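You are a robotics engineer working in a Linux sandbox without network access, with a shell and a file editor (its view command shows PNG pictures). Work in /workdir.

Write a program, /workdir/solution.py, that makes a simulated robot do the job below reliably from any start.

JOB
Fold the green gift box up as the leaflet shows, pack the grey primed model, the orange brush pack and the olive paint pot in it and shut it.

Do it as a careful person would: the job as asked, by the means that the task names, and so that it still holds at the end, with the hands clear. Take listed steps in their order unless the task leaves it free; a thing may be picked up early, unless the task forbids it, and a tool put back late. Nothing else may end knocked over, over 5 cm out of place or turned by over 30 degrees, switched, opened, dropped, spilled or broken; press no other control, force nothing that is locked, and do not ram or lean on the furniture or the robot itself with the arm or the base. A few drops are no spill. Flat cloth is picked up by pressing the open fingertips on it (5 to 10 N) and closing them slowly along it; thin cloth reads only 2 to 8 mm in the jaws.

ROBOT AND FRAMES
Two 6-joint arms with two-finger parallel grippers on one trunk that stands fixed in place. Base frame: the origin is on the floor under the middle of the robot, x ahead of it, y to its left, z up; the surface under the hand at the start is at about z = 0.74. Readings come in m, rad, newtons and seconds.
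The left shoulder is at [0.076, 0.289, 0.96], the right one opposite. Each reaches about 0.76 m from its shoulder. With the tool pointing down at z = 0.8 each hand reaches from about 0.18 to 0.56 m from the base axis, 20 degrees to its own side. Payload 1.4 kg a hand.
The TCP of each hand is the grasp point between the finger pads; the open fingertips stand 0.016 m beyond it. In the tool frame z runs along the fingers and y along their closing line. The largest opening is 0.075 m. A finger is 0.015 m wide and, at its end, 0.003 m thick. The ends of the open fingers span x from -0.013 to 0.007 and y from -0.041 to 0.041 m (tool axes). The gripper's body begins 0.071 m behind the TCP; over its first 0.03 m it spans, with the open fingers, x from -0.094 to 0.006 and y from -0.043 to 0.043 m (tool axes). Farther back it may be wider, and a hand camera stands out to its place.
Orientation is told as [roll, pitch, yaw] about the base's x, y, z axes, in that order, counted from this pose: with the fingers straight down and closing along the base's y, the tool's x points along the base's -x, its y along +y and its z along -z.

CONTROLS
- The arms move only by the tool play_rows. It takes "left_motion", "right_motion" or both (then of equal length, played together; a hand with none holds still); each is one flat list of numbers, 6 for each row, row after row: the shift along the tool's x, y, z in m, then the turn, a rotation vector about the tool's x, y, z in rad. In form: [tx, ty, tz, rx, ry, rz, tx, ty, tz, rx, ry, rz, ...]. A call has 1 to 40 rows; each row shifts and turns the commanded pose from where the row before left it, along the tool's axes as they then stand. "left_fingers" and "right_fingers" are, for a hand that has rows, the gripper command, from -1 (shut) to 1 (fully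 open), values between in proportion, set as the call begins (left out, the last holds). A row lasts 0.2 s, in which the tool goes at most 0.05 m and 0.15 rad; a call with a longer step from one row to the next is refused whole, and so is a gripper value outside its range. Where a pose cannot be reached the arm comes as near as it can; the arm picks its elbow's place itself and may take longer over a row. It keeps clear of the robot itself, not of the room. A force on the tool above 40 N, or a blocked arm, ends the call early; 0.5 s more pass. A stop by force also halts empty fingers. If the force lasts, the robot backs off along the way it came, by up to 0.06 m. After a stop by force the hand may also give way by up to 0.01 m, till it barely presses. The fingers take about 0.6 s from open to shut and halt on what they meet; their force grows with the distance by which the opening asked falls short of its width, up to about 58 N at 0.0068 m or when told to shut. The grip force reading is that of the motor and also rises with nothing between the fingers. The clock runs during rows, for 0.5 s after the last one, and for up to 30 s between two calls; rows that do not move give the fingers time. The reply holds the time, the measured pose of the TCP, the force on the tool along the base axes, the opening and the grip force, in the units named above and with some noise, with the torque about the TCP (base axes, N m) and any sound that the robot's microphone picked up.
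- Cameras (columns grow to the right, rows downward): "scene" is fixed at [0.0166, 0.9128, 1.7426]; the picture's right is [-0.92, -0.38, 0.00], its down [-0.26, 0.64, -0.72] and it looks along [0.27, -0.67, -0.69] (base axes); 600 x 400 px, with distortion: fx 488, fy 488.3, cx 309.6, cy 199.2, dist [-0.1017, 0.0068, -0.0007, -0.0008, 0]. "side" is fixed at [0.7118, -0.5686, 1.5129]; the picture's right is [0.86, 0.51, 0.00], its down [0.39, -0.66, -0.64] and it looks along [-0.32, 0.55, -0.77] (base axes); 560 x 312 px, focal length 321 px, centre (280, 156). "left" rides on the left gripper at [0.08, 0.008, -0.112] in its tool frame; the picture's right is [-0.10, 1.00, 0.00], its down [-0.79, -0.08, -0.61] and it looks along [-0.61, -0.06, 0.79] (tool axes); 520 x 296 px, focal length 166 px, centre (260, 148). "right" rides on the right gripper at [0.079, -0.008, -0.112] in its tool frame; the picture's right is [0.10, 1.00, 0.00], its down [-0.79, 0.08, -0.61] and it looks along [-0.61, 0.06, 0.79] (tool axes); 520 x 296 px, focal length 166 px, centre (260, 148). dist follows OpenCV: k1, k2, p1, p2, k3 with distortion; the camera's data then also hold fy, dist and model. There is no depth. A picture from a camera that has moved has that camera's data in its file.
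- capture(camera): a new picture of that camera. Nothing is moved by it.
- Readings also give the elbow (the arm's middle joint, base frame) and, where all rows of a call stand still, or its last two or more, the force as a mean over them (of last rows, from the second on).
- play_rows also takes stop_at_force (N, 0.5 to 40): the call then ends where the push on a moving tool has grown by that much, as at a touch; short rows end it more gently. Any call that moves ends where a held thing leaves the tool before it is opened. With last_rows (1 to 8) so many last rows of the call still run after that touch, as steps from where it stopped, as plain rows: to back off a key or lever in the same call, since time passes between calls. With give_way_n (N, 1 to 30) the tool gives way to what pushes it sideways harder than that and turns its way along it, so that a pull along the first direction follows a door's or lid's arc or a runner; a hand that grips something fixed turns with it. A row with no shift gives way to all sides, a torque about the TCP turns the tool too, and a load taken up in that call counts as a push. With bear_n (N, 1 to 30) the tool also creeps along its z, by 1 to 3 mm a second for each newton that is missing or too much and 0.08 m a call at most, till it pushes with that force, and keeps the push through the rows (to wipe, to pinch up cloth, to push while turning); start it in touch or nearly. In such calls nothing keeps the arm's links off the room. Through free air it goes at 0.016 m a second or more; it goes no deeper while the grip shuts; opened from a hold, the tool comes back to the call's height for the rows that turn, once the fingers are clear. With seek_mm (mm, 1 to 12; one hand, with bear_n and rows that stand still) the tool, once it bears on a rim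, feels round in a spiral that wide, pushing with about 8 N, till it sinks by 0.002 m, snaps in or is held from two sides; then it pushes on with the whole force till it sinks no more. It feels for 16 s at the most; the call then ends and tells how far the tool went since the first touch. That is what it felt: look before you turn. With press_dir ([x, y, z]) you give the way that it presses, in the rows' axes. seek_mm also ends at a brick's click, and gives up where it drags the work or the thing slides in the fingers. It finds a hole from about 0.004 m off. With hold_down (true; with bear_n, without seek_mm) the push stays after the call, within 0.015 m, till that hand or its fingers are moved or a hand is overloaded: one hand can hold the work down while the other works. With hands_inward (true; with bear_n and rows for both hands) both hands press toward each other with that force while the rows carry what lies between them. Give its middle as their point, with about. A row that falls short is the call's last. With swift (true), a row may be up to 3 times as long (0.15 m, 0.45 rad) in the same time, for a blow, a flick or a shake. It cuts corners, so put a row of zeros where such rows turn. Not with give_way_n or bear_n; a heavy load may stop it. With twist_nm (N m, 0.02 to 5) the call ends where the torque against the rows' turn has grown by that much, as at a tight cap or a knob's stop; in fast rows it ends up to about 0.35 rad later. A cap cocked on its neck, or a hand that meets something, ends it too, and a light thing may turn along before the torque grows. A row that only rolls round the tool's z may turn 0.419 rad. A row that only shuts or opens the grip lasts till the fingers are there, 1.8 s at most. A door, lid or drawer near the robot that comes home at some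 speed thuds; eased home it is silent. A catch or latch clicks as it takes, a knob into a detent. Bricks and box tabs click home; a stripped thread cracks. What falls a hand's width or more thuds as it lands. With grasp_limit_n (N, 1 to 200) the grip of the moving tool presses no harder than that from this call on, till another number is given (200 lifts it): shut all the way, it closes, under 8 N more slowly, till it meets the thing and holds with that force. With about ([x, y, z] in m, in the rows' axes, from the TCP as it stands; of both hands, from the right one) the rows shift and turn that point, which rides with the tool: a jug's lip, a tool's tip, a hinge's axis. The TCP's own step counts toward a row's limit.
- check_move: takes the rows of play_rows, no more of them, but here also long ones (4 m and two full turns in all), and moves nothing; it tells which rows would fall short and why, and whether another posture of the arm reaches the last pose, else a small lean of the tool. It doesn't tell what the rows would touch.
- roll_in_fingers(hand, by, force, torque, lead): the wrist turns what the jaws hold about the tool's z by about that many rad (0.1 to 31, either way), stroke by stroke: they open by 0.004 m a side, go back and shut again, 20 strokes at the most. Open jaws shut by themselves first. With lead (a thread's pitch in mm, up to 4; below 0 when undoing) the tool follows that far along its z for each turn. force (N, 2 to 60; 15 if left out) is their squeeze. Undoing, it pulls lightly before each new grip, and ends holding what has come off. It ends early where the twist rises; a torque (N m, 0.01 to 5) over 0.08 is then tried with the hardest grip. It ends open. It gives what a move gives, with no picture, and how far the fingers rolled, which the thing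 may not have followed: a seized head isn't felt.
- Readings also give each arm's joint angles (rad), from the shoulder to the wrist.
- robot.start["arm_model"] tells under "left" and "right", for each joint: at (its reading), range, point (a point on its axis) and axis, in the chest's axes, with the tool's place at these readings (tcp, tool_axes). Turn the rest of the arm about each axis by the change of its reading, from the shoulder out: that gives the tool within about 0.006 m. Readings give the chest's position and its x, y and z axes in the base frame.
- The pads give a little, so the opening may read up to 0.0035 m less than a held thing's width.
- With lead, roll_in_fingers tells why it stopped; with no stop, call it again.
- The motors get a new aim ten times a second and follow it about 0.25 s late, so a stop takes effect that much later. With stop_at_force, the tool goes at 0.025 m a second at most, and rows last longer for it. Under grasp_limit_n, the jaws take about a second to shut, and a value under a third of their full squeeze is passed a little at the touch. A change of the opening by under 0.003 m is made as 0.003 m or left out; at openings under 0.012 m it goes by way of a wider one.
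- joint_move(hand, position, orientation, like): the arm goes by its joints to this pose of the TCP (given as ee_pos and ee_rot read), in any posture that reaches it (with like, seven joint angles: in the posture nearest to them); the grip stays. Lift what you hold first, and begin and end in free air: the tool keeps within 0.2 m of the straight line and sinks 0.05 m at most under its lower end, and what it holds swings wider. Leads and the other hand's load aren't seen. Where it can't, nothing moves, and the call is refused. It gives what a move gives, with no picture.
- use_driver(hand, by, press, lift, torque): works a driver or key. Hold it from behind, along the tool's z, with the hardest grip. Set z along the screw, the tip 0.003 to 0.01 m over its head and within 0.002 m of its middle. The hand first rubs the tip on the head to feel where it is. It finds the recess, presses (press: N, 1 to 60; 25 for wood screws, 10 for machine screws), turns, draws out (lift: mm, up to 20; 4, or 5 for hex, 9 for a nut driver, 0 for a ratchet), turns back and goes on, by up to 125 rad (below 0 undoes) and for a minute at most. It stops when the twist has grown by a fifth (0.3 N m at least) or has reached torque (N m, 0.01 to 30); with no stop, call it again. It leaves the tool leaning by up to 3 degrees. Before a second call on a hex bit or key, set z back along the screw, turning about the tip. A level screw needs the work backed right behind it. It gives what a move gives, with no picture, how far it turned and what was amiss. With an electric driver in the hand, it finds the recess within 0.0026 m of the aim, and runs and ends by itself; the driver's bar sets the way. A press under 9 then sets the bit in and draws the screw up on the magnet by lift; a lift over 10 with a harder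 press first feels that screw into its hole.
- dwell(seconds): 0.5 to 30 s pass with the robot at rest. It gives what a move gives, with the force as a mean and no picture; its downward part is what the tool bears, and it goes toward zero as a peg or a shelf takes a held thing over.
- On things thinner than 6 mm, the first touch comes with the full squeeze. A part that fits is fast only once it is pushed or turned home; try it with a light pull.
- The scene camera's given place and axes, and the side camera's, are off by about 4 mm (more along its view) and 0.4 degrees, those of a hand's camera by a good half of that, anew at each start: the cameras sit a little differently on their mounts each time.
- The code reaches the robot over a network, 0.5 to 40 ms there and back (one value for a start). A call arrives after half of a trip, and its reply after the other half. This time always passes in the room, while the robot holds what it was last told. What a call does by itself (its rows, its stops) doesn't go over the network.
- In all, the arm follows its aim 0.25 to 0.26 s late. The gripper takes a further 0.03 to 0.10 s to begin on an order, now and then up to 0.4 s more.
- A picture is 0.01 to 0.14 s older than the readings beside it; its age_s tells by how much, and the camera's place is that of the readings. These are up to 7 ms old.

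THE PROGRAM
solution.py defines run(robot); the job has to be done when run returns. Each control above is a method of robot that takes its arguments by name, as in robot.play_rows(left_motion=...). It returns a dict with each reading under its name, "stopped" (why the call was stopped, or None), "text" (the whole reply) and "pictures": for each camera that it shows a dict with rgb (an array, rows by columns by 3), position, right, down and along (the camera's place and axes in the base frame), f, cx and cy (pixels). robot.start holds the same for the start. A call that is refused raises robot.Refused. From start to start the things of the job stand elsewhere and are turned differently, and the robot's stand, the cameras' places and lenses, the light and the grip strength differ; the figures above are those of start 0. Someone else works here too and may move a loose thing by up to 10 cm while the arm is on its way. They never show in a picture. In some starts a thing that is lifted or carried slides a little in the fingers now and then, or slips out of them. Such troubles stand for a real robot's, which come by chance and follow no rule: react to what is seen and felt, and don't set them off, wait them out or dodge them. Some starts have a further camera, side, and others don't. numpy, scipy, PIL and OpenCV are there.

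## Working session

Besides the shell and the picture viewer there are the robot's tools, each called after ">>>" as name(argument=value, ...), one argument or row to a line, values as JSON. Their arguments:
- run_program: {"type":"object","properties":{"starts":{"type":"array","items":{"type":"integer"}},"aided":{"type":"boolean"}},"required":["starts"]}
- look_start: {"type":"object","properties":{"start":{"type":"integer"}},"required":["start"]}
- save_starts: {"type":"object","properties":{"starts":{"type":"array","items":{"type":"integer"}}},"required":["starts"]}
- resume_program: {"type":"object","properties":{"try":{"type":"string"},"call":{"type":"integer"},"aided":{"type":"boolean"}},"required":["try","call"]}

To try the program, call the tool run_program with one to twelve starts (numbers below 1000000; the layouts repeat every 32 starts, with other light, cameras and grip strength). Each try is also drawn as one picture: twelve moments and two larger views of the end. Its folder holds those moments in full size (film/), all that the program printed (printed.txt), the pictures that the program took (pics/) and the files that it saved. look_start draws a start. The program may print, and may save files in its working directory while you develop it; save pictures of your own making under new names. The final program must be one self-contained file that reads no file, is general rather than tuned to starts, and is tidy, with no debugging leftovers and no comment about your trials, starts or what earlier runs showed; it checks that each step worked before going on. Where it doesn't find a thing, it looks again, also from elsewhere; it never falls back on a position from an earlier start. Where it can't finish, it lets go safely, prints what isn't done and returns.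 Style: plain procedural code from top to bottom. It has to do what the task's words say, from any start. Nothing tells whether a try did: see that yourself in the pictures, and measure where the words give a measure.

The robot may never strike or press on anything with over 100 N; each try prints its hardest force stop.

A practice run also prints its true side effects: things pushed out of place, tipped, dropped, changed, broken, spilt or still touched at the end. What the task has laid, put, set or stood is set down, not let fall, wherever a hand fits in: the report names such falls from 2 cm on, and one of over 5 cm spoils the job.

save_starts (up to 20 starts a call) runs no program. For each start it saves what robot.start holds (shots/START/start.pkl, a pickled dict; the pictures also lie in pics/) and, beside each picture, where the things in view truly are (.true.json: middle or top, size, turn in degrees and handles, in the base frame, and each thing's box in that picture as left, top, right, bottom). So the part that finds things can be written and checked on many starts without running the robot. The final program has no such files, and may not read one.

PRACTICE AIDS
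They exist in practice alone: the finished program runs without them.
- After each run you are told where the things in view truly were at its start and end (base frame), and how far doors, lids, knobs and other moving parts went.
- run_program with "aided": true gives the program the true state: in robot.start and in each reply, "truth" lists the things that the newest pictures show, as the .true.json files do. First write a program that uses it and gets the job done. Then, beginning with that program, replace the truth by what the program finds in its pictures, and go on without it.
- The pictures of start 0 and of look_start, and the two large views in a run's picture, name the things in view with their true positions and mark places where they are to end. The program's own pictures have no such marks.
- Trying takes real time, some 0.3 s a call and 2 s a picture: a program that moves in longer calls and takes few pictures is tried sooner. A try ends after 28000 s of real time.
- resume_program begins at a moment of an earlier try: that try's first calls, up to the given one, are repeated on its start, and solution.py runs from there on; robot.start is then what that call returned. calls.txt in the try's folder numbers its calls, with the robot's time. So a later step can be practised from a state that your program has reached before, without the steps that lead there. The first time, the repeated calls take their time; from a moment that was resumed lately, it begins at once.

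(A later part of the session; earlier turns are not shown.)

```bash
cd /workdir; cat dev/steps.py dev/lid.py
```

```text
def link(a, b, r, *more):
    a, b = np.radians([a, b])
    return (49 * np.cos(a) + r * np.cos(b), 0, 1.4 + 49 * np.sin(a) + r * np.sin(b), np.degrees(b) - 90, 0) + more
def over(angle, r, push, finger=-29):
    c, s = np.cos(np.radians(angle)), np.sin(np.radians(angle))
    return (-4 - r * s + 1.4 * c, 0, 50 + r * c + 1.4 * s, 0, finger, -push * c, 0, -push * s)
def mark(S,name):
    tr(S,'side',sync=True); dump(S,name+'.pkl'); print('##',name,S.reply['time'],S.box[:2],np.degrees(S.box[2]).round(1),' '.join(f'{v}={S.seen[k]:.0f}' for k,v in SHORT.items() if k in S.seen))
def move_to(S,goal):
    slide(S,goal+(goal-S.box)*0.25,[(x,y) for x in (-0.03,0.0,0.03) for y in (-0.15,-0.04,0.04,0.17)]); S.box=goal
    for h in SIDE: park(S,h)
def ears(S,which=None,top=130,first=10):
    spots=[(x,y) for x in (-0.06,0.0,0.06) for y in (-0.15,-0.04,0.04,0.16)]
    for end,sy in (('front',-1),('back',1)):
        for side,sx in (('right',1),('left',-1)):
            name=f'{side} {end} ear'; sn=side+' side'
            if which and name not in which: continue
            stages=[({name:t,sn:87 if first<50 else 91},b,o,(0,0,0)) for t,b,o in ((first,0.05,0.016*(first<50)),(first,0,0.016*(first<50)),(first,0,0),(max(60,first),0,0),(90,0,0),(112,0,0),(top,0,0),(110,0,0),(top*0.6+4,0,0),(top*0.6+4,0.05,0))]
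            ways=grip_ways(S,name,[(0.118*sx,0.108*sy),(0.120*sx,0.113*sy)],90+90*sx+np.array([0,-12,12,-24,24]),stages)
            w,H,sc=pair_up(S,ways,holds_on(S,spots,(0,0,-12),on_box(S,0.09*sx,0.07*sy))); print('pick',name,w.hand,w.flip,np.degrees(w.heading),w.spot,round(w.room,2),spots[H.spot],round(sc,2)); hand=w.hand
            hold(S,H); travel(S,hand,aim(S,hand,*w.poses)[1][0],opening=0.075 if first<50 else 0.04,grasp_limit_n=200)
            follow(S,w,slice(1,2)); F(S,w,slice(2,3),speed=0.006,opening=0,still=2); print(S.reply[hand+'_gripper_width'])
            F(S,w,slice(3,7),speed=0.015,still=2); S.robot.dwell(seconds=20); follow(S,w,slice(7,9)); follow(S,w,slice(8,9),opening=0.024,still=2); F(S,w,slice(9,None),speed=0.03)
            park(S,hand); unhold(S,H); tr(S,'side',sync=True)
def front_up(S):
    name='left side'; a=S.folds[name]
    sl=[(10,0,80,-3),arc(87,26,-3),(0,0,26+45,-3),(1,0,27,-2,0,0,0,-8)]
    L=find_ways(S,['left'],*crease_of(S,name),sl,(-15,-30),range(-36,37,12),0.045,None,raised(S,[name]))
    h=32; x0=-50
    sr=[(125,0,70,-46,28),(115,0,h-18,-46,28),(80,0,h-18,-46,28),(78,0,h-18,-46,0),link(25,55,25,0,0,3),link(50,70,25,-4,0,3),link(75,80,25,-5,0,1),link(90,88,25,-5,0,0)]
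    Rr=find_ways(S,['right'],*crease_of(S,'front wall'),sr,(x0,),range(-36,37,12),0.05)
    best=max(((min(l.merit,r.merit,(gap(swept(S,l,sl[2:],0).reshape(1,-1,4),swept(S,r,sr[3:],0))[0]-0.01)/0.02),i,j) for i,l in enumerate(L[:20]) for j,r in enumerate(Rr[:8])))
    l,r=L[best[1]],Rr[best[2]]; print('pick',best[0])
    approach(S,l,sl[0],opening=0.045,grasp_limit_n=200); do(S,l,sl[1:2]); D(S,l,sl[1:2],opening=0,still=3); D(S,l,sl[2:3],cams=('side','left'))
    approach(S,r,sr[0],opening=0.05,grasp_limit_n=200); do(S,r,sr[1:2]); do(S,r,sr[2:3],speed=0.01); D(S,r,sr[3:4],opening=0,still=3,cams=('side','right'))
    ll=[(1,0,26+15,-2,0,0,0,-5),(1,0,27,-2,0,0,4,-8),(1,0,27,-2,0,0,5,-8),(1,0,27,-2,0,0,5,-8)]
    for k in range(2):
        play(S,{'left':joints_for(S,l,ll[2*k:2*k+2])[1],'right':joints_for(S,r,sr[4+2*k:6+2*k])[1]},0.015)
        D(S,r,sr[5+2*k:6+2*k],still=3*k+1,cams=('side','right'))
    S.robot.dwell(seconds=25)
    do(S,r,[link(80,85,25),link(58,78,25)]); do(S,r,[link(58,78,25)],opening=0.04,still=2); do(S,r,[link(58,78,90)]); park(S,'right')
    do(S,l,[arc(90,26,2)],still=2); do(S,l,[arc(90,26,2)],opening=0.04,still=2); do(S,l,[(0,0,80,0)]); park(S,'left'); print(tr(S,'side',sync=True))
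    st=[(0,0,80,0),arc(88,28,0),arc(92,28,3)]
    w=show(find_ways(S,SIDE,*crease_of(S,'right side'),st,(0,-20,20),range(-36,37,12),0.04,None,raised(S,['right side']))[0])
    approach(S,w,st[0],opening=0.04); do(S,w,st[1:2]); D(S,w,st[2:],opening=0,still=5); do(S,w,st[2:],opening=0.03,still=2); do(S,w,st[:1]); park(S,w.hand)
def ang(S,*c):
    d={}
    for cam in c: d.update(truth(S.robot.capture(camera=cam)))
    print('   ',[d[k]['now'] if k in d else None for k in ('front wall','wall top','inner wall')])
def upon(angle, r, normal, toward):
    c, s = np.cos(np.radians(angle)), np.sin(np.radians(angle))
    return (-r * s + 1.4 * c, 0, 50.5 + r * c + 1.4 * s, 0, -29, -normal * c + toward * s, 0, -normal * s - toward * c)
def roll(S):
    o,u=crease_of(S,'front wall'); A=turn(2,u)
    st=[(85,0,120,0,-29),(85,0,66,0,-29),(40,0,72,0,-29,-1,0,0),upon(0,36,3,0),upon(25,32,5,1.5),upon(45,24,7,3),upon(65,18,10,3),upon(85,17,13,2),upon(100,17,17,0),
        (-16,0,44,0,-29,2,0,-24),(-16,0,25,0,-29,3,0,-8),(-3,0,18,0,0,0,0,-4),(-3,0,12,0,0,0,0,-20)]
    ways=find_ways(S,['right'],o,u,st,(0,-12,12),range(-24,25,12),0.055)
    spots=np.array([o+A@[-d,y,0] for d in (0.09,0.105,0.12) for y in (-0.02,0,0.02)])
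    holds={h:find_holds(S,h,spots,u+np.radians([0,45,90,135]),A@[2,0,-18],raised(S),0.0) for h in SIDE}
    w,H,sc=with_holder(S,ways,lambda way:way.steps[2:],holds,0.021); print('pick',sc,(H.origin-o)@A,w.shift,w.flip,w.lean)
    hold(S,H); approach(S,w,st[0],opening=0.055,grasp_limit_n=200); do(S,w,st[1:3])
    c=('side',w.hand)
    for k in range(3,9): D(S,w,st[k:k+1],speed=0.01,still=1,cams=c)
    S.robot.dwell(seconds=10); ang(S,*c)
    D(S,w,st[9:10],speed=0.008,still=2,cams=c); D(S,w,st[10:11],speed=0.012,still=1,cams=c)
    D(S,w,st[11:12],speed=0.006,opening=0,grasp_limit_n=24,still=12,cams=c); ang(S,*c)
    D(S,w,st[12:],speed=0.01,still=4,cams=c); ang(S,*c)
    do(S,w,[(-3,0,12,0)]); D(S,w,[(-3,0,12,0)],opening=0.02,still=2,cams=c); ang(S,*c); D(S,w,[(-3,0,64,0)],cams=c); print(tr(S,'side',sync=True))
    w.origin=crease_of(S,'front wall')[0]+w.shift*A[:,1]
    D(S,w,[(-6,0,62,0)],opening=0,grasp_limit_n=200,still=2,cams=c)
    for f in (0,10,20,30):
        D(S,w,[(-6,0,52,0,0,0,0,-f)],speed=0.01,still=2,look=False); ang(S,*c)
        if 'heard' in S.reply: break
    D(S,w,[(-6,0,52,0),(-3,0,90,0)],cams=c); unhold(S,H)
def onto(a,r,fo,fu): return arc(a,r,0,-3,fo,0,fu)
def press_sides(S,f=16):
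    for name in ('right side','left side'):
        o,u=crease_of(S,name); A=turn(2,u)
        st=[(50,0,75,0,-3),(45,0,30,0,-3),onto(100,33,-3,0),onto(125,34,-4,-4),onto(138,35,-4,-9),onto(147,35,-0.3*f,-f),onto(138,35,-2,-5),onto(115,34,-1,0),(20,0,35,0,-3),(20,0,75,0,-3)]
        ways=find_ways(S,SIDE,o,u,st,(0,-20,20),range(-24,25,12),0.0)
        spots=np.array([on_box(S,x,y) for x in (-0.04,0.0,0.04) for y in (-0.15,-0.1,0.1,0.16)])
        holds={h:find_holds(S,h,spots,u+np.radians([0,45,90,135]),A@[2,0,-14],raised(S),0.0) for h in SIDE}
        w,H,sc=with_holder(S,ways,lambda way:way.steps[1:],holds); print('pick',w.hand,sc); hold(S,H); approach(S,w,st[0],opening=0)
        do(S,w,st[:6],speed=0.015); S.robot.dwell(seconds=28); D(S,w,st[5:6],still=1,cams=('side',w.hand)); D(S,w,st[6:],speed=0.025,cams=('side',w.hand))
        park(S,w.hand); unhold(S,H); tr(S,'side',sync=True)
Z=(0,0,0)
DOUBLE=('wall top','inner wall','left front ear','right front ear')
def spheres_of(S,w): return balls(w.hand,aim(S,w.hand,*w.poses)[1],w.opening)
def best_pair(S,A,B,pairs):
    sa,sb=[spheres_of(S,w) for w in A[:25]],[spheres_of(S,w) for w in B[:25]]
    sc,i,j=max((min(a.merit,b.merit,(min(gap(x[i][None],y[j])[0] for i,j in pairs)-0.012)/0.02)+0.1*(a.merit+b.merit),m,n) for m,(a,x) in enumerate(zip(A,sa)) for n,(b,y) in enumerate(zip(B,sb)))
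    for w in (A[i],B[j]): print('pick',w.hand,'spot',w.spot,'head',round(np.degrees(w.heading)),'flip',w.flip,round(w.score,2),round(sc,2))
    return A[i],B[j]
def both(S,a,pa,b,pb,speed=0.02,**k):
    play(S,{a.hand:aim(S,a.hand,*[x[pa] for x in a.poses])[1],b.hand:aim(S,b.hand,*[x[pb] for x in b.poses])[1]},speed,**k)
def back_up(S,lid=30):
    down=(0,0,-8)
    A=grip_ways(S,'front wall',[(x,-0.1) for x in (0,-0.025,0.025)],90+np.array([0,-15,15,-30,30]),[({'floor':t},b,-0.0033,p) for t,b,p in ((0,0.06,Z),(0,0,Z),(12,0,(0,0,-3)),(25,0,(0,0,-3)),(12,0,(0,0,-4)),(0,0,down))],['right'],0.045,also=DOUBLE)
    B=grip_ways(S,'flap',[(x,0.287) for x in (0,-0.03,0.03)],-90+np.array([0,-15,15,-30,30]),[({'floor':t,'back wall':b,'lid':l},k,0,turn(0,np.radians(b))@[0,3,1.5]*(t==0 and b!=54 and l==0 and k==0)) for t,b,l,k in ((25,0,0,0.06),(25,0,0,0),(12,13,0,0),(0,25,0,0),(0,45,0,0),(0,70,0,0),(0,91,0,0),(0,93,lid,0),(0,70,lid*0.7,0),(0,54,lid*0.4,0),(0,54,lid*0.4,0.05))],['left'],0.06)
    a,b=best_pair(S,A,B,[(5,6),(5,7)])
    travel(S,'right',aim(S,'right',*a.poses)[1][0],opening=0.045,grasp_limit_n=200); follow(S,a,slice(1,2)); F(S,a,slice(1,2),opening=0,still=3); print(S.reply['right_gripper_width'])
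    F(S,a,slice(2,4),speed=0.015,still=2)
    travel(S,'left',aim(S,'left',*b.poses)[1][0],0.2,opening=0.075,grasp_limit_n=200); F(S,b,slice(1,2),speed=0.015); F(S,b,slice(1,2),opening=0,still=3); print(S.reply['left_gripper_width'])
    both(S,a,slice(4,6),b,slice(2,4),0.015); F(S,b,slice(4,7),speed=0.02,still=2); F(S,b,slice(7,8),speed=0.02,still=2); S.robot.dwell(seconds=25)
    F(S,b,slice(8,10)); follow(S,b,slice(9,10),opening=0.05,still=2); F(S,b,slice(10,11),still=2)
    return a,b

def hinge_frame(S, name, folds, own=False):
    """The crease of a panel and its axes (out, along, up) on the parent, or on the panel itself."""
    panel = PANELS[name]
    M, t = frames(folds.get('box', S.box), {**S.folds, **folds})[name if own else panel.parent]
    return M @ panel.crease + t, M @ turn(2, panel.outward)


def hinge_ways(S, name, stages, shifts, leans, hands=SIDE, opening=0.03, things=None, own=False, flips=(1, -1), tilts=(0,)):
    shift, flip, lean, more = grid(np.array(shifts) / 1000, flips, np.radians(leans), tilts)
    points, turns, tips, forces = [], [], [], []
    for folds, step in stages:
        step = np.array(tuple(step) + (0,) * (9 - len(step)), float)
        o, A = hinge_frame(S, name, folds, own)
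        R = A @ turn(1, -np.radians(step[3] + more)) @ turn(0, lean) @ turn(2, -flip * np.pi / 2) @ np.diag([-1.0, 1, -1])
        points.append(o + A @ step[:3] / 1000 + shift[:, None] * A[:, 1] - step[8] / 1000 * R[..., 2])
        turns.append(R)
        tips.append(TIP + flip[:, None] * [0, step[4] / 1000, 0])
        forces.append(np.broadcast_to(A @ step[5:8], points[-1].shape))
    poses = [np.stack(a, 1) for a in (points, turns, tips, forces)]
    ways = []
    for hand in hands:
        score = rate(S, hand, poses, opening, None, things)
        ways += [SimpleNamespace(hand=hand, poses=[a[i] for a in poses], opening=opening, score=score[i], shift=shift[i], flip=flip[i], lean=lean[i], more=more[i],
                                 merit=score[i] - 0.4 * abs(lean[i]) - 0.007 * abs(more[i]) - 2 * abs(shift[i] - shift[0])) for i in np.flatnonzero(score > -0.2)]
    return sorted(ways, key=lambda way: -way.merit)


def polar(angle, radius, tilt=None, back=0):
    return (radius * np.cos(np.radians(angle)), 0, radius * np.sin(np.radians(angle)), angle - 90 if tilt is None else tilt, 0, 0, 0, 0, back)


def card_gap(points, tips, R):
    q = ((points - tips[..., None, :]) @ R) + TIP
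    f = (q @ FINGER_FACES[:, :3].T - FINGER_FACES[:, 3]).max(-1)
    body = (np.abs(q - [-0.044, 0, -0.086]) - [0.05, 0.043, 0.015]).max(-1)
    rest = np.min([length(q - np.array([x, y, z]) / 1000) - r / 1000 for x, y, z, r, k in HAND_BALLS[7:]], 0)
    return np.minimum(np.minimum(f, body - 0.003), rest - 0.003).min(-1)


def route(S, hand, goal, opening=0.075, **options):
    things = np.r_[raised(S)[::2], balls(OTHER[hand], S.command[OTHER[hand]]) + [0, 0, 0, 0.02]]
    start, rng = S.command[hand], np.random.default_rng(0)
    def cost(vias):
        knots = np.r_[[start], vias, [goal]]
        path = np.concatenate([np.linspace(a, b, int(np.abs(b - a).max() / 0.05) + 2) for a, b in zip(knots, knots[1:])])
        b = balls(hand, path, opening)
        room = np.minimum(np.minimum(gap(b, things), body_gap(hand, b) + 0.015), (b[..., 2] - b[..., 3]).min(-1) - TABLE - 0.02)
        return (np.maximum(0.03 - room, 0) ** 2).sum() * 2000 + length(np.diff(knots, axis=0)).sum() + 100 * np.maximum(0.03 - joint_room(vias), 0).sum(), room.min()
    def backed(q, d):
        p, R = forward(hand, q)
        return backward(hand, p - d * R[:, 2], R)
    best = min([np.array([f(start), f(goal)]) for f in (lambda q: q, lambda q: backed(q, 0.04), lambda q: lifted(hand, q, 0.15), lambda q: lifted(hand, q, 0.25))], key=lambda v: cost(v)[0])
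    least = cost(best)
    for k in range(150):
        if least[1] > 0.028: break
        trial = best + rng.normal(0, 0.3 * 0.988 ** k, (2, 6)) * (rng.random((2, 6)) < 0.4)
        c = cost(trial)
        if c[0] < least[0]: best, least = trial, c
    if least[1] < 0.008: print('pick route room', round(least[1], 3))
    play(S, {hand: list(best) + [goal]}, 0.045, opening=opening, **options)


def twist_ways(S, name, first, top, shifts, hands, r=20):
    rest, bw, now = 0.595 * top + 2, S.folds['back wall'], S.folds[name]
    ways = []
    for end in (15, 30, 45, 60, 75):
        mid = (first + now) / 2 if now > 30 else first
        stages = [({name: now}, polar(mid, r, first - 90, 45)), ({name: now}, polar(mid, r, first - 90)), ({name: first}, polar(first, r))]
        stages += [({name: t, 'back wall': bw + (end - bw) * k}, polar(t, r)) for t, k in (((first + top) / 2, 0.5), (top, 1), ((top + rest) / 2, 0.5))]
        last = max(rest, first - 10)
        stages += [({name: last}, polar(last, r)), ({name: rest}, polar(last, r, None, 45))]
        found = hinge_ways(S, name, stages, shifts, range(-75, 76, 15), hands)
        for w in found:
            room = 1
            for k in (2, 3, 4):
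                others = np.concatenate([PANELS[n].mesh @ M.T + t for n, (M, t) in frames(S.box, {**S.folds, **stages[k][0]}).items() if n != name])
                room = min(room, (card_gap(others, w.poses[0][k], w.poses[1][k]) - 0.0005) / 0.003)
            room = min(room, (gap(spheres_of(S, w), balls(OTHER[w.hand], S.command[OTHER[w.hand]], 0)).min() - 0.02) / 0.02)
            w.merit += min(room - w.score, 0) - abs(end - bw) / 200; w.score = min(w.score, room); w.end = end
        ways += found
    return sorted(ways, key=lambda w: -w.merit)


def showh(w, tag=''):
    print('pick', tag, w.hand, round(w.score, 2), round(w.shift * 1e3), round(np.degrees(w.lean)), int(w.flip), w.more, getattr(w, 'end', '')); return w


def twist(S, name, first, top, shifts, hands=('left',), wait=20):
    w = showh(twist_ways(S, name, first, top, shifts, hands)[0], name); c = ('side', w.hand)
    route(S, w.hand, aim(S, w.hand, *w.poses)[1][0], 0.075, grasp_limit_n=200)
    follow(S, w, slice(1, 2), still=1); F(S, w, slice(2, 3), opening=0, speed=0.004, still=3, cams=c); print(S.reply[w.hand + '_gripper_width'])
    F(S, w, slice(3, 5), still=2, cams=c)
    if wait: S.robot.dwell(seconds=wait)
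    follow(S, w, slice(5, 7)); follow(S, w, slice(6, 7), opening=0.03, still=2); F(S, w, slice(7, 8), cams=c); S.folds[name] = 0.58 * top


def carry(S, a, goal):
    p, R, tip, f = [x[-1] for x in a.poses]; P = []; T = []
    for box in np.linspace(S.box, goal, 6):
        M = turn(2, box[2] - S.box[2]); P.append(M @ (p - [*S.box[:2], 0]) + [*box[:2], 0]); T.append(M @ R)
    a.poses = [np.array(P + P[-1:]), np.array(T + T[-1:]), np.tile(tip, (7, 1)), np.array([0 * f] * 6 + [f])]
    print('pick carry', rate(S, a.hand, [x[None] for x in a.poses], 0))
    follow(S, a, slice(0, 7), 0.015); S.box = np.array(goal)


def shut(S):
    c = ('side', 'left'); b0 = S.folds['back wall']
    st = [({}, s) for s in ((-5, 0, 90, -30), (-13, 0, 66, -30), (-13, 0, 55, -30, 0, 0, 0, -3), (-13, 0, 55, -30, 0, -2, 0, -17), (-13, 0, 55, -30, 0, 0, 0, -3), (-11, 0, 60, -30), (34, 0, 70, -30),
                            (30, 0, 72, -12), (18, 0, 72, -12, 0, -1.5), (4, 0, 64, -12, 0, -4.5), (-8, 0, 60, -12, 0, -7.5), (-6, 0, 54, -12, 0, -7, 0, -2), (-4, 0, 55, -12, 0, -3), (25, 0, 60, -12), (30, 0, 120, -12))]
    h = showh(hinge_ways(S, 'front wall', st, (0,), (0, -10, 10, -20, 20), ['right'], 0.04, flips=(0,))[0])
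    def on(b, l, tau, f, s=122, off=0, finger=0, brace=0):
        a = np.radians(b + l)
        return ({'back wall': b, 'lid': l}, (s, 0, -3 - off, -tau - b - l, finger, -brace * np.cos(a), 0, f + brace * np.sin(a)))
    st = [on(b0, 0, 58, 0, 175, 22), on(b0, 0, 58, 0, 125, 12), on(50, 0, 58, 0.5), on(70, 0, 55, 1), on(90, 0, 52, 1.5), on(90, 20, 48, 2), on(90, 40, 45, 2.3, 100), on(90, 48, 42, 2.6, 72),
          on(90, 48, 42, 2.6, 70, 0, -37), on(90, 57, 40, 3, 64, 0, -37), on(90, 66, 40, 3.2, 58, 0, -37), on(90, 66, 40, 3.2, 56, 0, -37, 1), on(90, 67, 40, 3.2, 56, 0, -37, 3.5), on(90, 68, 40, 3.2, 56, 0, -37, 6.5),
          on(90, 77, 36, 6, 58, 0, -37, 6), on(90, 84, 32, 9, 58, 0, -37, 2), on(90, 90, 26, 16, 64, 0, -37, 0), on(90, 90, 26, 0, 64, 0, -37), on(90, 90, 26, 0, 60, 60, -37)]
    w = showh(hinge_ways(S, 'lid', st, (0,), range(-30, 31, 15), ['left'], 0.07, own=True)[0])
    print('pick gap', gap(spheres_of(S, w), spheres_of(S, h)[3]).round(3), gap(spheres_of(S, w)[13:14], spheres_of(S, h)[10]).round(3))
    print('pick rear tip', (((w.poses[0] + apply(w.poses[1], -2 * (w.poses[2] - TIP)) - on_box(S, 0, 0)) @ turn(2, S.box[2]))[8:, 1:] * 1e3).round().tolist())
    route(S, 'right', aim(S, 'right', *h.poses)[1][0], 0.04); follow(S, h, slice(1, 2), still=2, fix=1); follow(S, h, slice(2, 3), speed=0.004); F(S, h, slice(3, 4), still=2, cams=('right',))
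    route(S, 'left', aim(S, 'left', *w.poses)[1][0], 0.0); c = ('side', 'right')
    F(S, w, slice(1, 8), speed=0.012, still=1, cams=c); F(S, w, slice(8, 9), speed=0.012, opening=0.072, still=1, cams=c)
    F(S, h, slice(4, 8), speed=0.015, cams=c); F(S, w, slice(9, 11), speed=0.006, still=1, cams=c); mark(S, 'b')
    for k in range(5):
        both(S, w, slice(11 + k, 12 + k), h, slice(8 + k, 9 + k), 0.006, still=1)
        print(k, *[np.round(v @ turn(2, S.box[2]) * m)[1:] for x, i in ((w, 11 + k), (h, 8 + k)) for v, m in zip(felt(S, x.hand, x.poses[2][i]) - np.array([x.poses[0][i], [0, 0, 0]]), (1e3, 1))], tr(S, *c))
    F(S, h, slice(13, 15), speed=0.015, cams=c); route(S, 'right', home(S, 'right'), 0.0)
    F(S, w, slice(16, 17), speed=0.012, still=2); S.robot.dwell(seconds=25); F(S, w, slice(17, 19), speed=0.012)
    route(S, 'left', home(S, 'left'), 0.0); mark(S, 'c'); S.robot.dwell(seconds=30); mark(S, 'd')
```

```bash
cd /workdir; cat dev/vis.py dev/cal.py dev/dry.py; for e in 22 23 37 38; do echo "#--- e$e"; cat dev/e$e.py; done
```

```text
TOP=0.0028
HALF=np.array([(0,-178),(33,-178),(34,-181),(66,-181),(67,-178),(85,-178),(88,-132),(88,-126),(91,-126),(91,-74),(94,-74),(94,-132),(127,-132),(138,-112),(138,-74),(139.5,-74),(139.5,74),(138,74),(138,111),(127,131),(94,131),(94,76),(90,76),(90,126),(87,126),(87,133),(97,137),(108,148),(118,163),(126,177),(126,247),(87,261),(87,269),(82,269),(70,309),(0,309)])*1e-3
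def outline_samples(step=0.005):
    P=[];N=[];I=[]
    for i,(a,b) in enumerate(zip(HALF[:-1],HALF[1:])):
        L=np.linalg.norm(b-a)
        if L<0.008 or (0.089<a[0]<0.095 and abs(a[0]-b[0])<1e-4): continue
        d=(b-a)/L
        for s in np.linspace(0.003,L-0.003,max(1,int(L/step))):
            for m in (1,-1): P.append((a+d*s)*[m,1]); N.append([m*d[1],-d[0]]); I.append(i)
    return np.array(P),np.array(N),np.array(I)
def cam_pose(c): 
    R=np.array([c['right'],c['down'],c['along']],float).T; U,_,V=np.linalg.svd(R)
    return np.array(c['position'],float),U@V
def project(c,Pc):
    z=np.maximum(Pc[...,2],1e-3); x=Pc[...,0]/z; y=Pc[...,1]/z
    if 'dist' in c:
        k1,k2,p1,p2,k3=c['dist']; r=np.minimum(x*x+y*y,1.5); g=1+k1*r+k2*r*r+k3*r**3
        x,y=x*g+2*p1*x*y+p2*(r+2*x*x), y*g+p1*(r+2*y*y)+2*p2*x*y
    return np.stack([c['f']*x+c['cx']-0.5,c.get('fy',c['f'])*y+c['cy']-0.5],-1)
def sample(im,uv): return cv2.remap(im,uv[...,0].astype(np.float32),uv[...,1].astype(np.float32),cv2.INTER_LINEAR,borderMode=cv2.BORDER_CONSTANT,borderValue=0)
def layers(c):
    im=c['rgb'].astype(np.float32); sm=cv2.GaussianBlur(im,(0,0),0.8)
    green=(sm[...,1]-np.maximum(sm[...,0],sm[...,2]))/(sm[...,1]+15)
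    return green,np.ascontiguousarray(0.5*(im[...,0]+im[...,2]))
def find_edges(c,lay,A,Bq,reach):
    green,lum=lay; a=project(c,A); t=project(c,Bq[0])-a; t/=np.linalg.norm(t,axis=1,keepdims=True)+1e-9
    n=np.c_[t[:,1],-t[:,0]]; n*=np.sign(np.sum(n*(project(c,Bq[1])-a),1))[:,None]
    s=np.arange(-reach-4,reach+4.1,0.5); uv=a[:,None]+n[:,None]*s[None,:,None]
    G=sample(green,uv); Lm=sample(lum,uv); k=np.arange(8,len(s)-8)
    grad=(Lm[:,k+2]-Lm[:,k-2])/(Lm[:,k+5]+20)
    ok=(np.maximum(G[:,k-5],G[:,k-8])>0.13)&(G[:,k+6]<0.09)&(Lm[:,k+5]>1.35*Lm[:,k-5])
    sc=grad*ok*(1-0.3*np.abs(s[k])/reach); j=sc.argmax(1); r=np.arange(len(a)); good=(sc[r,j]>0.15)&(A[:,2]>0.03)
    j=k[j]; lo=np.min([Lm[r,j-d] for d in (2,3,4,5)],0); hi=Lm[r,j+5]
    w=np.clip((np.stack([Lm[r,j+d] for d in range(-3,4)],1)-lo[:,None])/(hi-lo+1e-6)[:,None],0,1)
    off=s[j]+0.5*(3.5-w.sum(1))
    return a+n*off[:,None],n,good
def fit_flat(c,p,R,reaches=(30,20,12,7,4,3,2,2)):
    """p,R: camera in the box frame"""
    P,N,I=outline_samples(); lay=layers(c)
    for reach in reaches:
        z=np.where(np.sum((p[:2]-P)*N,1)>0,0.0,TOP); X=np.c_[P,z]
        f=lambda X,p=p,R=R:(X-p)@R
        q,n,good=find_edges(c,lay,f(X),(f(X+np.c_[-N[:,1],N[:,0],0*z]*1e-3),f(X+np.c_[N,0*z]*1e-3)),reach)
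        if good.sum()<12: return None
        for it in range(4):
            res=lambda d:np.sum((project(c,(X[good]-p-d[:3])@(Rot.from_rotvec(d[3:]).as_matrix()@R))-q[good])*n[good],1)
            r=res(np.zeros(6)); J=np.stack([(res(np.eye(6)[i]*1e-5)-r)/1e-5 for i in range(6)],1)
            w=1/(1+(r/max(0.4,reach/4))**2)**2; H=J.T@(J*w[:,None])+np.diag([1e3]*3+[30]*3)*reach
            d=-np.linalg.solve(H,J.T@(w*r)); p=p+d[:3]; R=Rot.from_rotvec(d[3:]).as_matrix()@R
    return dict(p=p,R=R,n=int((np.abs(r)<1).sum()),rms=float(np.sqrt(np.sum(w*r*r)/w.sum())),H=H,r=r,I=I[good],q=q[good],X=X[good],nn=n[good])
from scipy.optimize import least_squares
TABLE=0.74
FLEX=np.array([0,0.0008,0.0012,0.010,0.008,0])
def grav(h,t):
    p,R,P,A=chain(h,t)
    C=np.array([(P[1]+P[2])/2,(P[2]+P[3])/2,(P[3]+P[4])/2,P[4]+R[:,2]*0.02,P[4]+R[:,2]*0.085]); m=np.array([1.47,0.98,0.47,0.4,0.5])*9.81
    g=np.zeros(6)
    for j in range(1,6):
        d=m[j-1:]@(C[j-1:]-P[j]); g[j]=d[0]*A[j][1]-d[1]*A[j][0]
    return g
def to_true(B,h,p,R):
    t=ik(h,p,R)[0]; return fk(h,t+B.off[h]+FLEX*grav(h,t))
def to_read(B,h,p,R):
    t=ik(h,p,R)[0]-B.off[h]; return fk(h,t-FLEX*grav(h,t))
def true_now(B,h): return to_true(B,h,*read_pose(B.last,h))
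def truth(r):
    d={t['name'].replace('green gift box','').strip() or 'box':t for t in r.get('truth',[])}; return d
def solve_cal(B,obs,box):
    def res(x):
        o=[]; Rb=rz(x[2]); pb=np.array([x[0],x[1],TABLE])
        for a in obs:
            k=3 if a['h']=='left' else 15
            p,R=fk(a['h'],a['t']+x[k:k+6]); pc=p+R@(a['m'][0]+x[k+6:k+9]); Rc=R@Rot.from_rotvec(x[k+9:k+12]).as_matrix()@a['m'][1]
            o.append(a['W']@np.r_[Rb.T@(pc-pb)-a['p'],Rot.from_matrix(Rb.T@Rc@a['R'].T).as_rotvec()])
        pr=np.array([0.035]*6+[0.002]*3+[0.004]*3)
        return np.r_[np.ravel(o),x[3:15]/pr,x[15:]/pr]
    r=least_squares(res,np.r_[box,np.zeros(24)],loss='soft_l1',x_scale=0.01); x=r.x
    B.off={'left':x[3:9],'right':x[15:21]}; B.mount={'left':x[9:15],'right':x[21:27]}; B.box=x[:3]
    print('cal',x[:3],np.degrees(x[2]).round(1),'L',np.degrees(x[3:9]).round(1),(x[9:12]*1e3).round(1),'R',np.degrees(x[15:21]).round(1),(x[21:24]*1e3).round(1),'cost',round(r.cost,1))
def observe_flat(B,h,box):
    c=cap(B,h,'cal')['pictures'][h]; p,R=read_pose(B.last,h); pc,Rc=cam_pose(c); Rb=rz(box[2]); pb=np.array([box[0],box[1],TABLE])
    f=fit_flat(c,Rb.T@(pc-pb),Rb.T@Rc)
    if f is None or f['n']<50: return None
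    t=ik(h,p,R)[0]; C=np.linalg.inv(f['H'])*0.5**2+np.diag([0.0008**2]*3+[0.003**2]*3)
    return dict(h=h,t=t+FLEX*grav(h,t),m=(R.T@(pc-p),R.T@Rc),p=f['p'],R=f['R'],W=np.linalg.cholesky(np.linalg.inv(C)).T)
def quick_cal(B):
    b=truth(B.robot.start)['box']; box=np.r_[b['centre'][:2],np.radians(b['yaw'])]; obs=[]; B.verbose=False
    for h,o in (('left','right'),('right','left')):
        s=SIDE[h]; go(B,**{o:([0.25,-0.36*s,0.96],rpy(0,0,0))})
        for d,a in (((-.04,.06,.15),(-.3,-.2,0)),((0,0,.08),(-.5,-.3,-1.2)),((.05,.02,.1),(-.4,-.5,0.3)),((-.08,0.02,.08),(-.2,0,0.6)),((-.03,0.08,.07),(-.6,0,-0.6))):
            if go(B,**{h:(np.array([box[0]+d[0],box[1]+d[1]*s-0.03*(s<0),TABLE+d[2]]),rpy(a[0]*s,a[1],a[2]*s))},still=2) is None: continue
            a=observe_flat(B,h,box)
            if a: obs.append(a)
        go(B,**{h:([0.28,0.28*s,0.92],rpy(0,0,0))})
    solve_cal(B,obs,box); B.verbose=True
def dump(B,name='state.pkl'): pickle.dump({k:v for k,v in B.__dict__.items() if k not in('robot','log','last')},open(name,'wb'))
def load(robot,path):
    B=start(robot); B.__dict__.update(pickle.load(open(path,'rb'))); return B
def bx(B,p): return rz(B.box[2])@np.array(p,float)+[B.box[0],B.box[1],TABLE]
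def unbx(B,p): return rz(B.box[2]).T@(np.array(p,float)-[B.box[0],B.box[1],TABLE])
def tool(z,x):
    z=np.array(z,float); z/=np.linalg.norm(z); x=np.array(x,float); x-=z*(x@z); x/=np.linalg.norm(x); return np.c_[x,np.cross(z,x),z]
def at(B,h,p,R,tip=(0,0,0.016)):
    """pose (read frame) that puts the tool point tip at box point p; R in the box frame"""
    Rw=rz(B.box[2])@R; return to_read(B,h,bx(B,p)-Rw@np.array(tip),Rw)
def tip_now(B,h,tip=(0,0,0.016)):
    p,R=true_now(B,h); return unbx(B,p+R@np.array(tip))
SHORT={'left side':'LS','right side':'RS','left front ear':'LF','right front ear':'RF','left back ear':'LB','right back ear':'RB','front wall':'FW','wall top':'WT','inner wall':'IW','back wall':'BW','lid':'LID','left lid wing':'LW','right lid wing':'RW','lid flap':'FL'}
def tr(B,*cams):
    d={}
    for c in cams or ('side',): d.update(truth(cap(B,c,'tr')))
    s=' '.join(f"{v}={d[k]['now']:.0f}" for k,v in SHORT.items() if k in d and abs(d[k]['now'])>0.5)
    if 'box' in d:
        c=np.r_[unbx(B,d['box']['centre'])*1e3,d['box']['yaw'],d['box'].get('tilt')].round()
        if np.abs(c-getattr(B,'shown',0)).max()>1.5: s+=f" box={c}"; B.shown=c
    return s
def mv(B,h,p,R,tip=(0,0,0.016),f=None,look=None,tag='',**kw):
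    if f is not None: kw[h+'_fingers']=f
    B.verbose=False; r=go(B,**{h:at(B,h,p,R,tip)},**kw)
    if r is None: return
    ex={k:v for k,v in r.items() if 'reach' in k or 'sound' in k or 'hear' in k}
    print(f"{tag} {h[0]} cmd={(np.array(p)*1e3).round(1)} tip={(tip_now(B,h,tip)*1e3).round(1)} F={(rz(B.box[2]).T@r[h+'_contact_force']).round(0)} w={r[h+'_gripper_width']*1e3:.0f}",r['stopped'] or '',ex or '',tr(B,*look) if look else '')
    return r
def path(B,h,W,tip=(0,0,0.016),v=0.004,w=0.1,still=0,look=None,tag='',f=None,**kw):
    """W: list of (p,R) in the box frame, played in as few calls as may be"""
    rows=[]; cur=B.cmd[h]
    for p,R in W:
        nxt=at(B,h,p,R,tip)
        if ik(h,*nxt)[1]<0.01: print('UNREACHABLE',tag,p,ik(h,*nxt)[0]); break
        n=max(1,int(np.ceil(np.linalg.norm(nxt[0]-cur[0])/v)),int(np.ceil(Rot.from_matrix(cur[1].T@nxt[1]).magnitude()/w)))
        rows+=rows_to(*cur,*nxt,n); cur=nxt
    rows+=[0.0]*6*still; B.cmd[h]=cur
    if f is not None: kw[h+'_fingers']=f
    for i in range(0,len(rows),240): r=B.robot.play_rows(**{h+'_motion':rows[i:i+240]},**kw); B.last=r
    ex={k:v for k,v in r.items() if 'reach' in k or 'sound' in k or 'hear' in k}
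    print(f"{tag} {h[0]} cmd={(np.array(p)*1e3).round()} tip={(tip_now(B,h,tip)*1e3).round(1)} F={(rz(B.box[2]).T@r[h+'_contact_force']).round(0)} w={r[h+'_gripper_width']*1e3:.0f}",r['stopped'] or '',ex or '',tr(B,*look) if look else '')
    return r
def relocate(B,h):
    """flat blank seen from hand h where it stands"""
    c=cap(B,h,'loc')['pictures'][h]; p,R=read_pose(B.last,h); pc,Rc=cam_pose(c); mp,mR=R.T@(pc-p),R.T@Rc
    p,R=true_now(B,h); pc=p+R@(mp+B.mount[h][:3]); Rc=R@Rot.from_rotvec(B.mount[h][3:]).as_matrix()@mR
    f=fit_flat(c,unbx(B,pc),rz(B.box[2]).T@Rc); M=Rc@f['R'].T; yaw=np.arctan2(M[1,0]-M[0,1],M[0,0]+M[1,1]); o=pc-rz(yaw)@f['p']
    print('relocate',f['n'],(unbx(B,o)*1e3).round(1),np.degrees(yaw-B.box[2]).round(1)); B.box=np.r_[o[:2],yaw]
def joints(B,h):
    r=B.last; p,R=read_pose(r,h); t=ik(h,p,R)[0]; tc=ik(h,*B.cmd[h])[0]
    _,_,P,A=chain(h,t); F=np.array(r[h+'_contact_force']); T=np.array(r[h+'_wrist_torque'])
    return t,tc-t,np.array([A[j]@(np.cross(p-P[j],F)+T) for j in range(6)])
KP=np.array([80,80,80,10,10,10.]); FRIC=np.array([0.6,0.8,0.8,0.08,0.08,0.08])
def jac(h,t,pt):
    _,_,P,A=chain(h,t); return np.cross(A,pt-P),A
def cmd_for(B,h,p,R,tip,F=(0,0,0),T=(0,0,0)):
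    """tool point tip at box point p, pushing on the world with F, T (box frame)"""
    Rb=rz(B.box[2]); Rw=Rb@R; pw=bx(B,p); t,m=ik(h,pw-Rw@np.array(tip),Rw)
    Jv,Jw=jac(h,t,pw); tau=Jv@(Rb@np.array(F,float))+Jw@(Rb@np.array(T,float))
    t=t-B.off[h]-FLEX*(grav(h,t)-tau)+tau/KP
    return t,min(m,np.min(t-LO),np.min(HI-t))
def state(B,h,tip):
    t=ik(h,*read_pose(B.last,h))[0]; tau=KP*(ik(h,*B.cmd[h])[0]-t); p,R=fk(h,t+B.off[h]+FLEX*(grav(h,t)-tau)); pt=p+R@np.array(tip)
    Jv,_=jac(h,t+B.off[h],pt); F=np.linalg.lstsq(Jv/FRIC[:,None],tau/FRIC,rcond=None)[0]; Rb=rz(B.box[2])
    return unbx(B,pt),Rb.T@R,Rb.T@F
def play(B,look=None,tag='',v=0.01,w=0.1,still=0,**kw):
    """left=/right=: lists of (p,R,tip[,F[,T]]), of equal length"""
    H=[h for h in SIDE if h in kw]; W={h:kw.pop(h) for h in H}; rows={h:[] for h in H}; cur=dict(B.cmd)
    for i in range(len(W[H[0]])):
        nxt={}; n=1
        for h in H:
            t,m=cmd_for(B,h,*W[h][i])
            if m<0.005: print('UNREACHABLE',tag,h,W[h][i][0],t); raise SystemExit
            nxt[h]=fk(h,t); n=max(n,int(np.ceil(np.linalg.norm(nxt[h][0]-cur[h][0])/v)),int(np.ceil(Rot.from_matrix(cur[h][1].T@nxt[h][1]).magnitude()/w)))
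        for h in H: rows[h]+=rows_to(*cur[h],*nxt[h],n); cur[h]=nxt[h]
    for h in H: rows[h]+=[0.0]*6*still
    B.cmd=cur
    for i in range(0,len(rows[H[0]]),240):
        r=B.robot.play_rows(**{h+'_motion':rows[h][i:i+240] for h in H},**kw); B.last=r
        if r['stopped'] or any('reach' in k for k in r):
            print('STOP',r['stopped'],{k:v for k,v in r.items() if 'reach' in k})
            if getattr(B,'strict',True): raise SystemExit
    ex={k:str(v)[:90] for k,v in r.items() if 'reach' in k or 'sound' in k or 'hear' in k}; s=tag
    for h in H:
        p,R,F=state(B,h,W[h][-1][2]); e=np.degrees(Rot.from_matrix(R@W[h][-1][1].T).as_rotvec())
        s+=f" {h[0]} {(np.array(W[h][-1][0])*1e3).round().astype(int)} d={((p-W[h][-1][0])*1e3).round(1)} r={e.round().astype(int)} F={F.round(1)} w={r[h+'_gripper_width']*1e3:.1f} g={r[h+'_grasp_force']:.0f} o={np.linalg.norm(read_pose(r,h)[0]-B.cmd[h][0])*1e3:.0f}"
    print(s.replace('  ',' ').replace('[ ','['),r['stopped'] or '',ex or '',tr(B,*look) if look else '')
    return r
def fing(w): return float(np.clip(w/0.0375-1,-1,1))
HAND=np.array([(2,0,12,8,1),(4,6,-14,9,1),(6,20,-58,9,1),(-35,12,-25,12,1),(-78,22,-56,11,1),(-19,40,-88,10,2),(-80,31,-85,14,2),(-44,0,-115,28,0),(-43,0,-156,33,0),(8,0,-133,10,0),(42,0,-124,10,0),(90,0,-123,15,0)])
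def balls(h,t,w=0.075):
    p,R,P,_=chain(h,t); R3=rz(t[0])@ry(t[1]+t[2]); R4=R3@ry(t[3]); R5=R4@rz(t[4]); C=[];r=[]
    for x,y,z,q,k in HAND:
        for s in ((1,-1) if k else (1,)): C.append(p+R@[x*1e-3,s*(y*1e-3+(k==1)*w/2),z*1e-3]); r.append(q*1e-3)
    for o,M,v,q in ((P[4],R5,(0,0,-.005),.03),(P[4],R5,(0,0,.068),.036),(P[3],R4,(.015,0,.005),.05),(P[2],R3,(.22,0,.06),.044),(P[2],R3,(.16,0,.057),.038),(P[2],R3,(.1,0,.05),.04),(P[2],R3,(.04,0,.05),.06)):
        C.append(o+M@v); r.append(q)
    return np.array(C),np.array(r)
def gap(a,b): return (np.linalg.norm(a[0][:,None]-b[0][None],axis=-1)-a[1][:,None]-b[1][None]).min()
def body_gap(h,a):
    d=np.maximum([-.3,-.433,.797]-a[0],a[0]-[.163,.433,.87]); e=np.linalg.norm(np.maximum(d,0),axis=-1)+np.minimum(d.max(-1),0)
    return min((e-a[1]).min(),(np.linalg.norm(a[0][:-3]-[.07,.3*SIDE[h],.93],axis=1)-a[1][:-3]-0.07).min())
TIP=(-0.002,0,0.016)
def best_hold(B,h,spots,others,F=(0,0,-24),w=0.075):
    """others: waypoints of the working hand"""
    o='left' if h=='right' else 'right'; O=[]
    for q in others:
        O+=[balls(o,cmd_for(B,o,*q)[0],w),balls(o,cmd_for(B,o,*q[:3])[0],w)]
    O=(np.vstack([a[0] for a in O]),np.concatenate([a[1] for a in O])); best=(-9,)
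    for p in spots:
        for lean in (0,0.15,0.3,0.45,0.6):
            for az in np.arange(0,6.2,np.pi/4) if lean else (0,):
                for c in np.arange(0,6.2,np.pi/4):
                    R=tool((np.sin(lean)*np.cos(az),np.sin(lean)*np.sin(az),-np.cos(lean)),(np.cos(c),np.sin(c),0))
                    t1,m1=cmd_for(B,h,p,R,TIP,F); t0,m0=cmd_for(B,h,p,R,TIP); m2=cmd_for(B,h,np.array(p)+[0,0,0.07],R,TIP)[1]
                    if min(m0,m1,m2)<0.08: continue
                    off=np.linalg.norm(fk(h,t1)[0]-fk(h,t0)[0]); g=min(min(gap(b,O),body_gap(h,b)) for b in (balls(h,t1,0),balls(h,t0,0)))
                    s=min(g,0.03)-0.3*max(0,off-0.06)-0.01*lean-(off>0.11)
                    if s>best[0]: best=(s,p,R,g,off,lean)
    print('hold',best[1],best[2][:,2].round(2),best[2][:,0].round(2),np.round(best[3:],3)); return best[1:3]
EZ=np.array([0,0,1.])
def rad(a): return np.radians(a)
class Hinge:
    """o: point on the hinge, u: outward, c: where the hand's camera points"""
    def __init__(s,o,u,c):
        s.o=np.array(o,float); s.u=np.array(u,float); s.c=np.array(c,float); s.k=np.sign(s.R(0)[:,1]@s.u)
    def R(s,psi): return tool(np.sin(rad(psi))*s.u-np.cos(rad(psi))*EZ,s.c)
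    def P(s,a,z): return s.o*[1,1,0]+a*s.u+z*EZ
    def arc(s,th,r): return s.P(r*np.cos(rad(th)),0.003+r*np.sin(rad(th)))
    def V(s,a,z): return a*s.u+z*EZ
    def inner(s,w): return (-0.002,-s.k*(w/2+0.001),0.016)
    def outer(s,w,d=0): return (-0.002,s.k*w/2,0.016-d)
def pinch(B,h,G,look,edge=0.05,N=24,top=19):
    xi=edge-0.0705; z=0.0045
    P=lambda psi,w,n=N:(G.P(xi,z),G.R(psi),G.inner(w),(0,0,-n)); fg=h+'_fingers'
    play(B,**{h:[(G.P(xi,0.05),G.R(-2.5),G.inner(0.075))],fg:1},v=0.04,still=1)
    play(B,**{h:[P(-2.5,0.075,0),P(-2.5,0.075)]},v=0.02)
    play(B,**{h:[P(-2.5,0.07)],fg:-1},grasp_limit_n=12,still=4)
    w=B.last[h+'_gripper_width']
    play(B,**{h:[P(a,w) for a,w in zip(np.linspace(-2.5,top,7)[1:],np.linspace(w,w-0.004,7)[1:])]},v=0.02,look=look,tag='tilt')
    play(B,**{h:[P(top,0.075,15),P(top,0.075,0),(G.P(xi,0.04),G.R(0),G.inner(0.075))],fg:1},v=0.02,look=look)
import sys,pickle,os,io,contextlib
os.makedirs('/workdir/tmp/dry',exist_ok=True); os.chdir('/workdir/tmp/dry')
g={}; exec(open('/workdir/solution.py').read(),g)
class Fake:
    class Refused(Exception): pass
    def __init__(s): s.start=pickle.load(open('/workdir/shots/22/start.pkl','rb')); s.r=dict(s.start); s.r['truth']=[]; s.n=0
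    def play_rows(s,**k):
        s.n+=1
        for h in ('left','right'):
            if h+'_fingers' in k: s.r[h+'_gripper_width']=max(0.003,(k[h+'_fingers']+1)*0.0375) if k.get('grasp_limit_n',99)>20 else 0.068
        return dict(s.r)
    def capture(s,camera): return dict(s.r)
    def joint_move(s,**k): return dict(s.r)
    def dwell(s,**k): return dict(s.r)
f=Fake(); buf=io.StringIO()
try:
    with contextlib.redirect_stdout(buf): g['run'](f)
    print('dry ok',f.n,'calls'); print('\n'.join(l for l in buf.getvalue().split('\n') if 'GAP' in l or 'pick' in l))
except SystemExit: print('\n'.join(buf.getvalue().split('\n')[-2:]),'after',f.n,'calls')
except Exception as e:
    import traceback; print('\n'.join(l for l in buf.getvalue().split('\n') if 'pick' in l)); print(traceback.format_exc()[-400:])
#--- e22
def polar(angle, radius, tilt, finger, push, lift, across=0.0):
    c, s = np.cos(np.radians(angle)), np.sin(np.radians(angle))
    return (radius * c - across * s, 0, 1.4 + radius * s + across * c, tilt, finger, -push * c - lift * s, 0, -push * s + lift * c)
def tipped(S, origin, outward, angles, without):
    pts=np.concatenate([PANELS[n].mesh @ R.T + t for n,(R,t) in frames(S.box,S.folds).items() if n not in without])[::2]
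    A=turn(2,outward); out=np.concatenate([(pts-origin)@(A@turn(1,-np.radians(a))@A.T).T+origin for a in angles])
    out=out[out[:,2]>TABLE+0.014]
    return np.c_[out,np.full(len(out),0.004)]
def run(robot):
    S=load(robot,'/workdir/runs/050_start22/f.pkl')
    o,u=crease_of(S,'left side'); u+=np.pi; A=turn(2,u); L=231; Q=7; P=1.4
    things=tipped(S,o,u,(20,40,58),[n for n in PANELS if n.startswith('left') and 'wing' not in n])
    st=[(L+12,0,40,-10,22),(L+12,0,0,-10,22,0,0,-3),(L,0,0,-10,22,-Q,0,-2)]+[polar(a,L,a/2-10,22,Q,P*min(1,a/12),-1.4) for a in (1,6,12,20,30,40,48,56)]
    ways=find_ways(S,SIDE,o,u,st,(-40,-20,0,20,40),range(-24,25,12),0.044)
    spots=np.array([o+A@[-0.013,y,0] for y in (-0.03,0,0.03)])
    holds={h:find_holds(S,h,spots,[u],A@[3.5,0,-17],things,0.0) for h in SIDE}
    w,H,sc=with_holder(S,ways,lambda way:way.steps[2:],holds,0.021); show(w); show(H); print('pick',sc)
    hold(S,H); approach(S,w,st[0],opening=0.044,grasp_limit_n=200); touch(S,w,st[1]); D(S,w,st[2:3],speed=0.012)
    for q in (st[3:5],st[5:7],st[7:9],st[9:]): D(S,w,q,speed=0.012,cams=('side',))
    D(S,w,st[-1:],still=8,cams=('side',))
    D(S,w,[polar(a,L,a/2-10,22,q,0.3,-1.4) for a,q in ((45,Q),(35,5),(26,4))],speed=0.015,cams=('side',))
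    D(S,w,[polar(24,L+25,0,22,0,0)],cams=('side',)); dump(S,'g.pkl'); S.H=H; S.w=w; dump(S,'g.pkl')
#--- e23
def fold_on(S,w,rho,r,top=125):
    D(S,w,[arc(a,r,a-90,0,0,0,-3) for a in np.arange(90-rho,91,15)],speed=0.012)
    D(S,w,[arc(a,r,a-90,0,0,0,-5) for a in (105,115,top)],still=10)
    do(S,w,[arc(a,r,a-90,0,0,0,-2) for a in (110,95,82,72)]); D(S,w,[arc(72,r,-18)],opening=0.04,still=2); D(S,w,[(25,0,80,-15)])
def run(robot):
    S=load(robot,'/workdir/runs/051_start22/g.pkl'); H=S.H; rho=35
    o,u=crease_of(S,'right side'); c,s=np.cos(np.radians(rho)),np.sin(np.radians(rho))
    x,z=-183+215*np.cos(0.2)-12*s,1.4+215*np.sin(0.2)-12*c
    st=[(x+35*s,0,z+35*c,-rho),(x,0,z,-rho),arc(55,20,-35,0,0,0,-3),arc(90,20,0),arc(125,20,35,0,0,0,-5)]
    w=show(find_ways(S,['left'],o,u,st,(-40,-20,0,20,40),range(-36,37,12),0.05)[0])
    do(S,w,st[:1],opening=0.055); D(S,w,st[1:2]); D(S,w,st[1:2],opening=0,still=3,cams=('left','side'))
    unhold(S,H); print(tr(S,'side'))
    fold_on(S,w,rho,20); park(S,'left'); print(tr(S,'side','left',sync=True)); dump(S,'f.pkl'); print('time',S.reply['time'])
    name='left side'; rho=40; o=36; h=48*np.sin(np.radians(S.folds[name]))
    st=[(62,0,40,-rho,o/2+3),(62,0,0,-rho,o/2+3,0,0,-3),(30,0,0,-rho,o/2+3,-4,0,-3),(28,0,0,-rho,5,-2,0,-3),arc(90-rho,34,-rho,0,0,0,-3),arc(90,34,0,0,0,0,-3),arc(125,34,35,0,0,0,-4)]
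    w=show(find_ways(S,SIDE,*crease_of(S,name),st,(-50,-25,0,25,50),range(-24,25,12),0.036,None,raised(S,[name,'left front ear','left back ear']))[0])
    approach(S,w,st[0],opening=o/1000); touch(S,w,st[1]); D(S,w,st[2:3],speed=0.008)
    D(S,w,st[3:4],opening=0,still=3)
    fold_on(S,w,rho,34); park(S,w.hand); print(tr(S,'side',sync=True)); dump(S,'g.pkl')
#--- e37
def run(robot):
    S=load(robot,'/workdir/runs/077_start22/e.pkl'); a=S.a
    p,R,tip,f=[x[-1] for x in a.poses]; B=S.box.copy(); S.box=np.array([0.42,0.015,np.radians(30)]); M=turn(2,S.box[2]-B[2])
    a.poses=[x[None] for x in (M@(p-[*B[:2],0])+[*S.box[:2],0],M@R,tip,f)]; S.command['right']=aim(S,'right',*a.poses)[1][0]
    S.command['left']=read_joints(S,'left'); S.folds.update({'right wing':89,'back wall':35})
    if S.reply['time']>0: resync(S,'left')
    route(S,'left',home(S,'left'))
    carry(S,a,np.array([0.44,0.0,np.radians(21)])); print(tr(S,'side','left',sync=True))
    for name,sh in (('left wing',(0,20,-22)),):
        twist(S,name,45,105,sh,wait=0); print(tr(S,'side',sync=True)); twist(S,name,95,152,sh); print(tr(S,'side',sync=True))
    route(S,'left',home(S,'left')); mark(S,'a')
    twist(S,'flap',35,128,(0,-30,30),wait=0); print(tr(S,'side',sync=True)); c=('side','left')
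    st=[({},(55,0,22,-90,-15)),({},(14,0,23,-90,-15)),({},(0,0,23,-90,-15,-3)),({},(-15,0,23,-90,-15,-4)),({},(-30,0,22,-90,-15,-4)),({},(-30,0,2,-90,0,-1)),({},(-28,0,28,-90,-30)),({},(30,0,45,-90,-37))]
    w=showh(hinge_ways(S,'flap',st,(0,-30,30),range(-60,61,15),['left'],0.03,tilts=(0,10))[0])
    route(S,'left',aim(S,'left',*w.poses)[1][0],0.03)
    for k in range(1,5): F(S,w,slice(k,k+1),speed=0.012,still=1,cams=c)
    F(S,w,slice(5,6),opening=0,grasp_limit_n=200,speed=0.008,still=6,cams=c); print(S.reply['left_gripper_width']); S.robot.dwell(seconds=15)
    F(S,w,slice(6,7),opening=0.075,speed=0.008,cams=c); F(S,w,slice(7,8),cams=c); route(S,'left',home(S,'left')); mark(S,'b')
#--- e38
def run(robot):
    S=load(robot,'/workdir/runs/082_start22/b.pkl'); a=S.a
    carry(S,a,np.array([0.43,0.03,np.radians(5)]))
    p,R,tip,f=[x[-1] for x in a.poses]
    play(S,{'right':[aim(S,'right',p,R,tip,0*f)[1]]},still=1); play(S,{'right':[aim(S,'right',p,R,tip,0*f)[1]]},opening=0.03,still=2); play(S,{'right':[aim(S,'right',p+0.06*UP,R,tip,0*f)[1]]})
    route(S,'right',home(S,'right')); mark(S,'a')
    shut(S)
```

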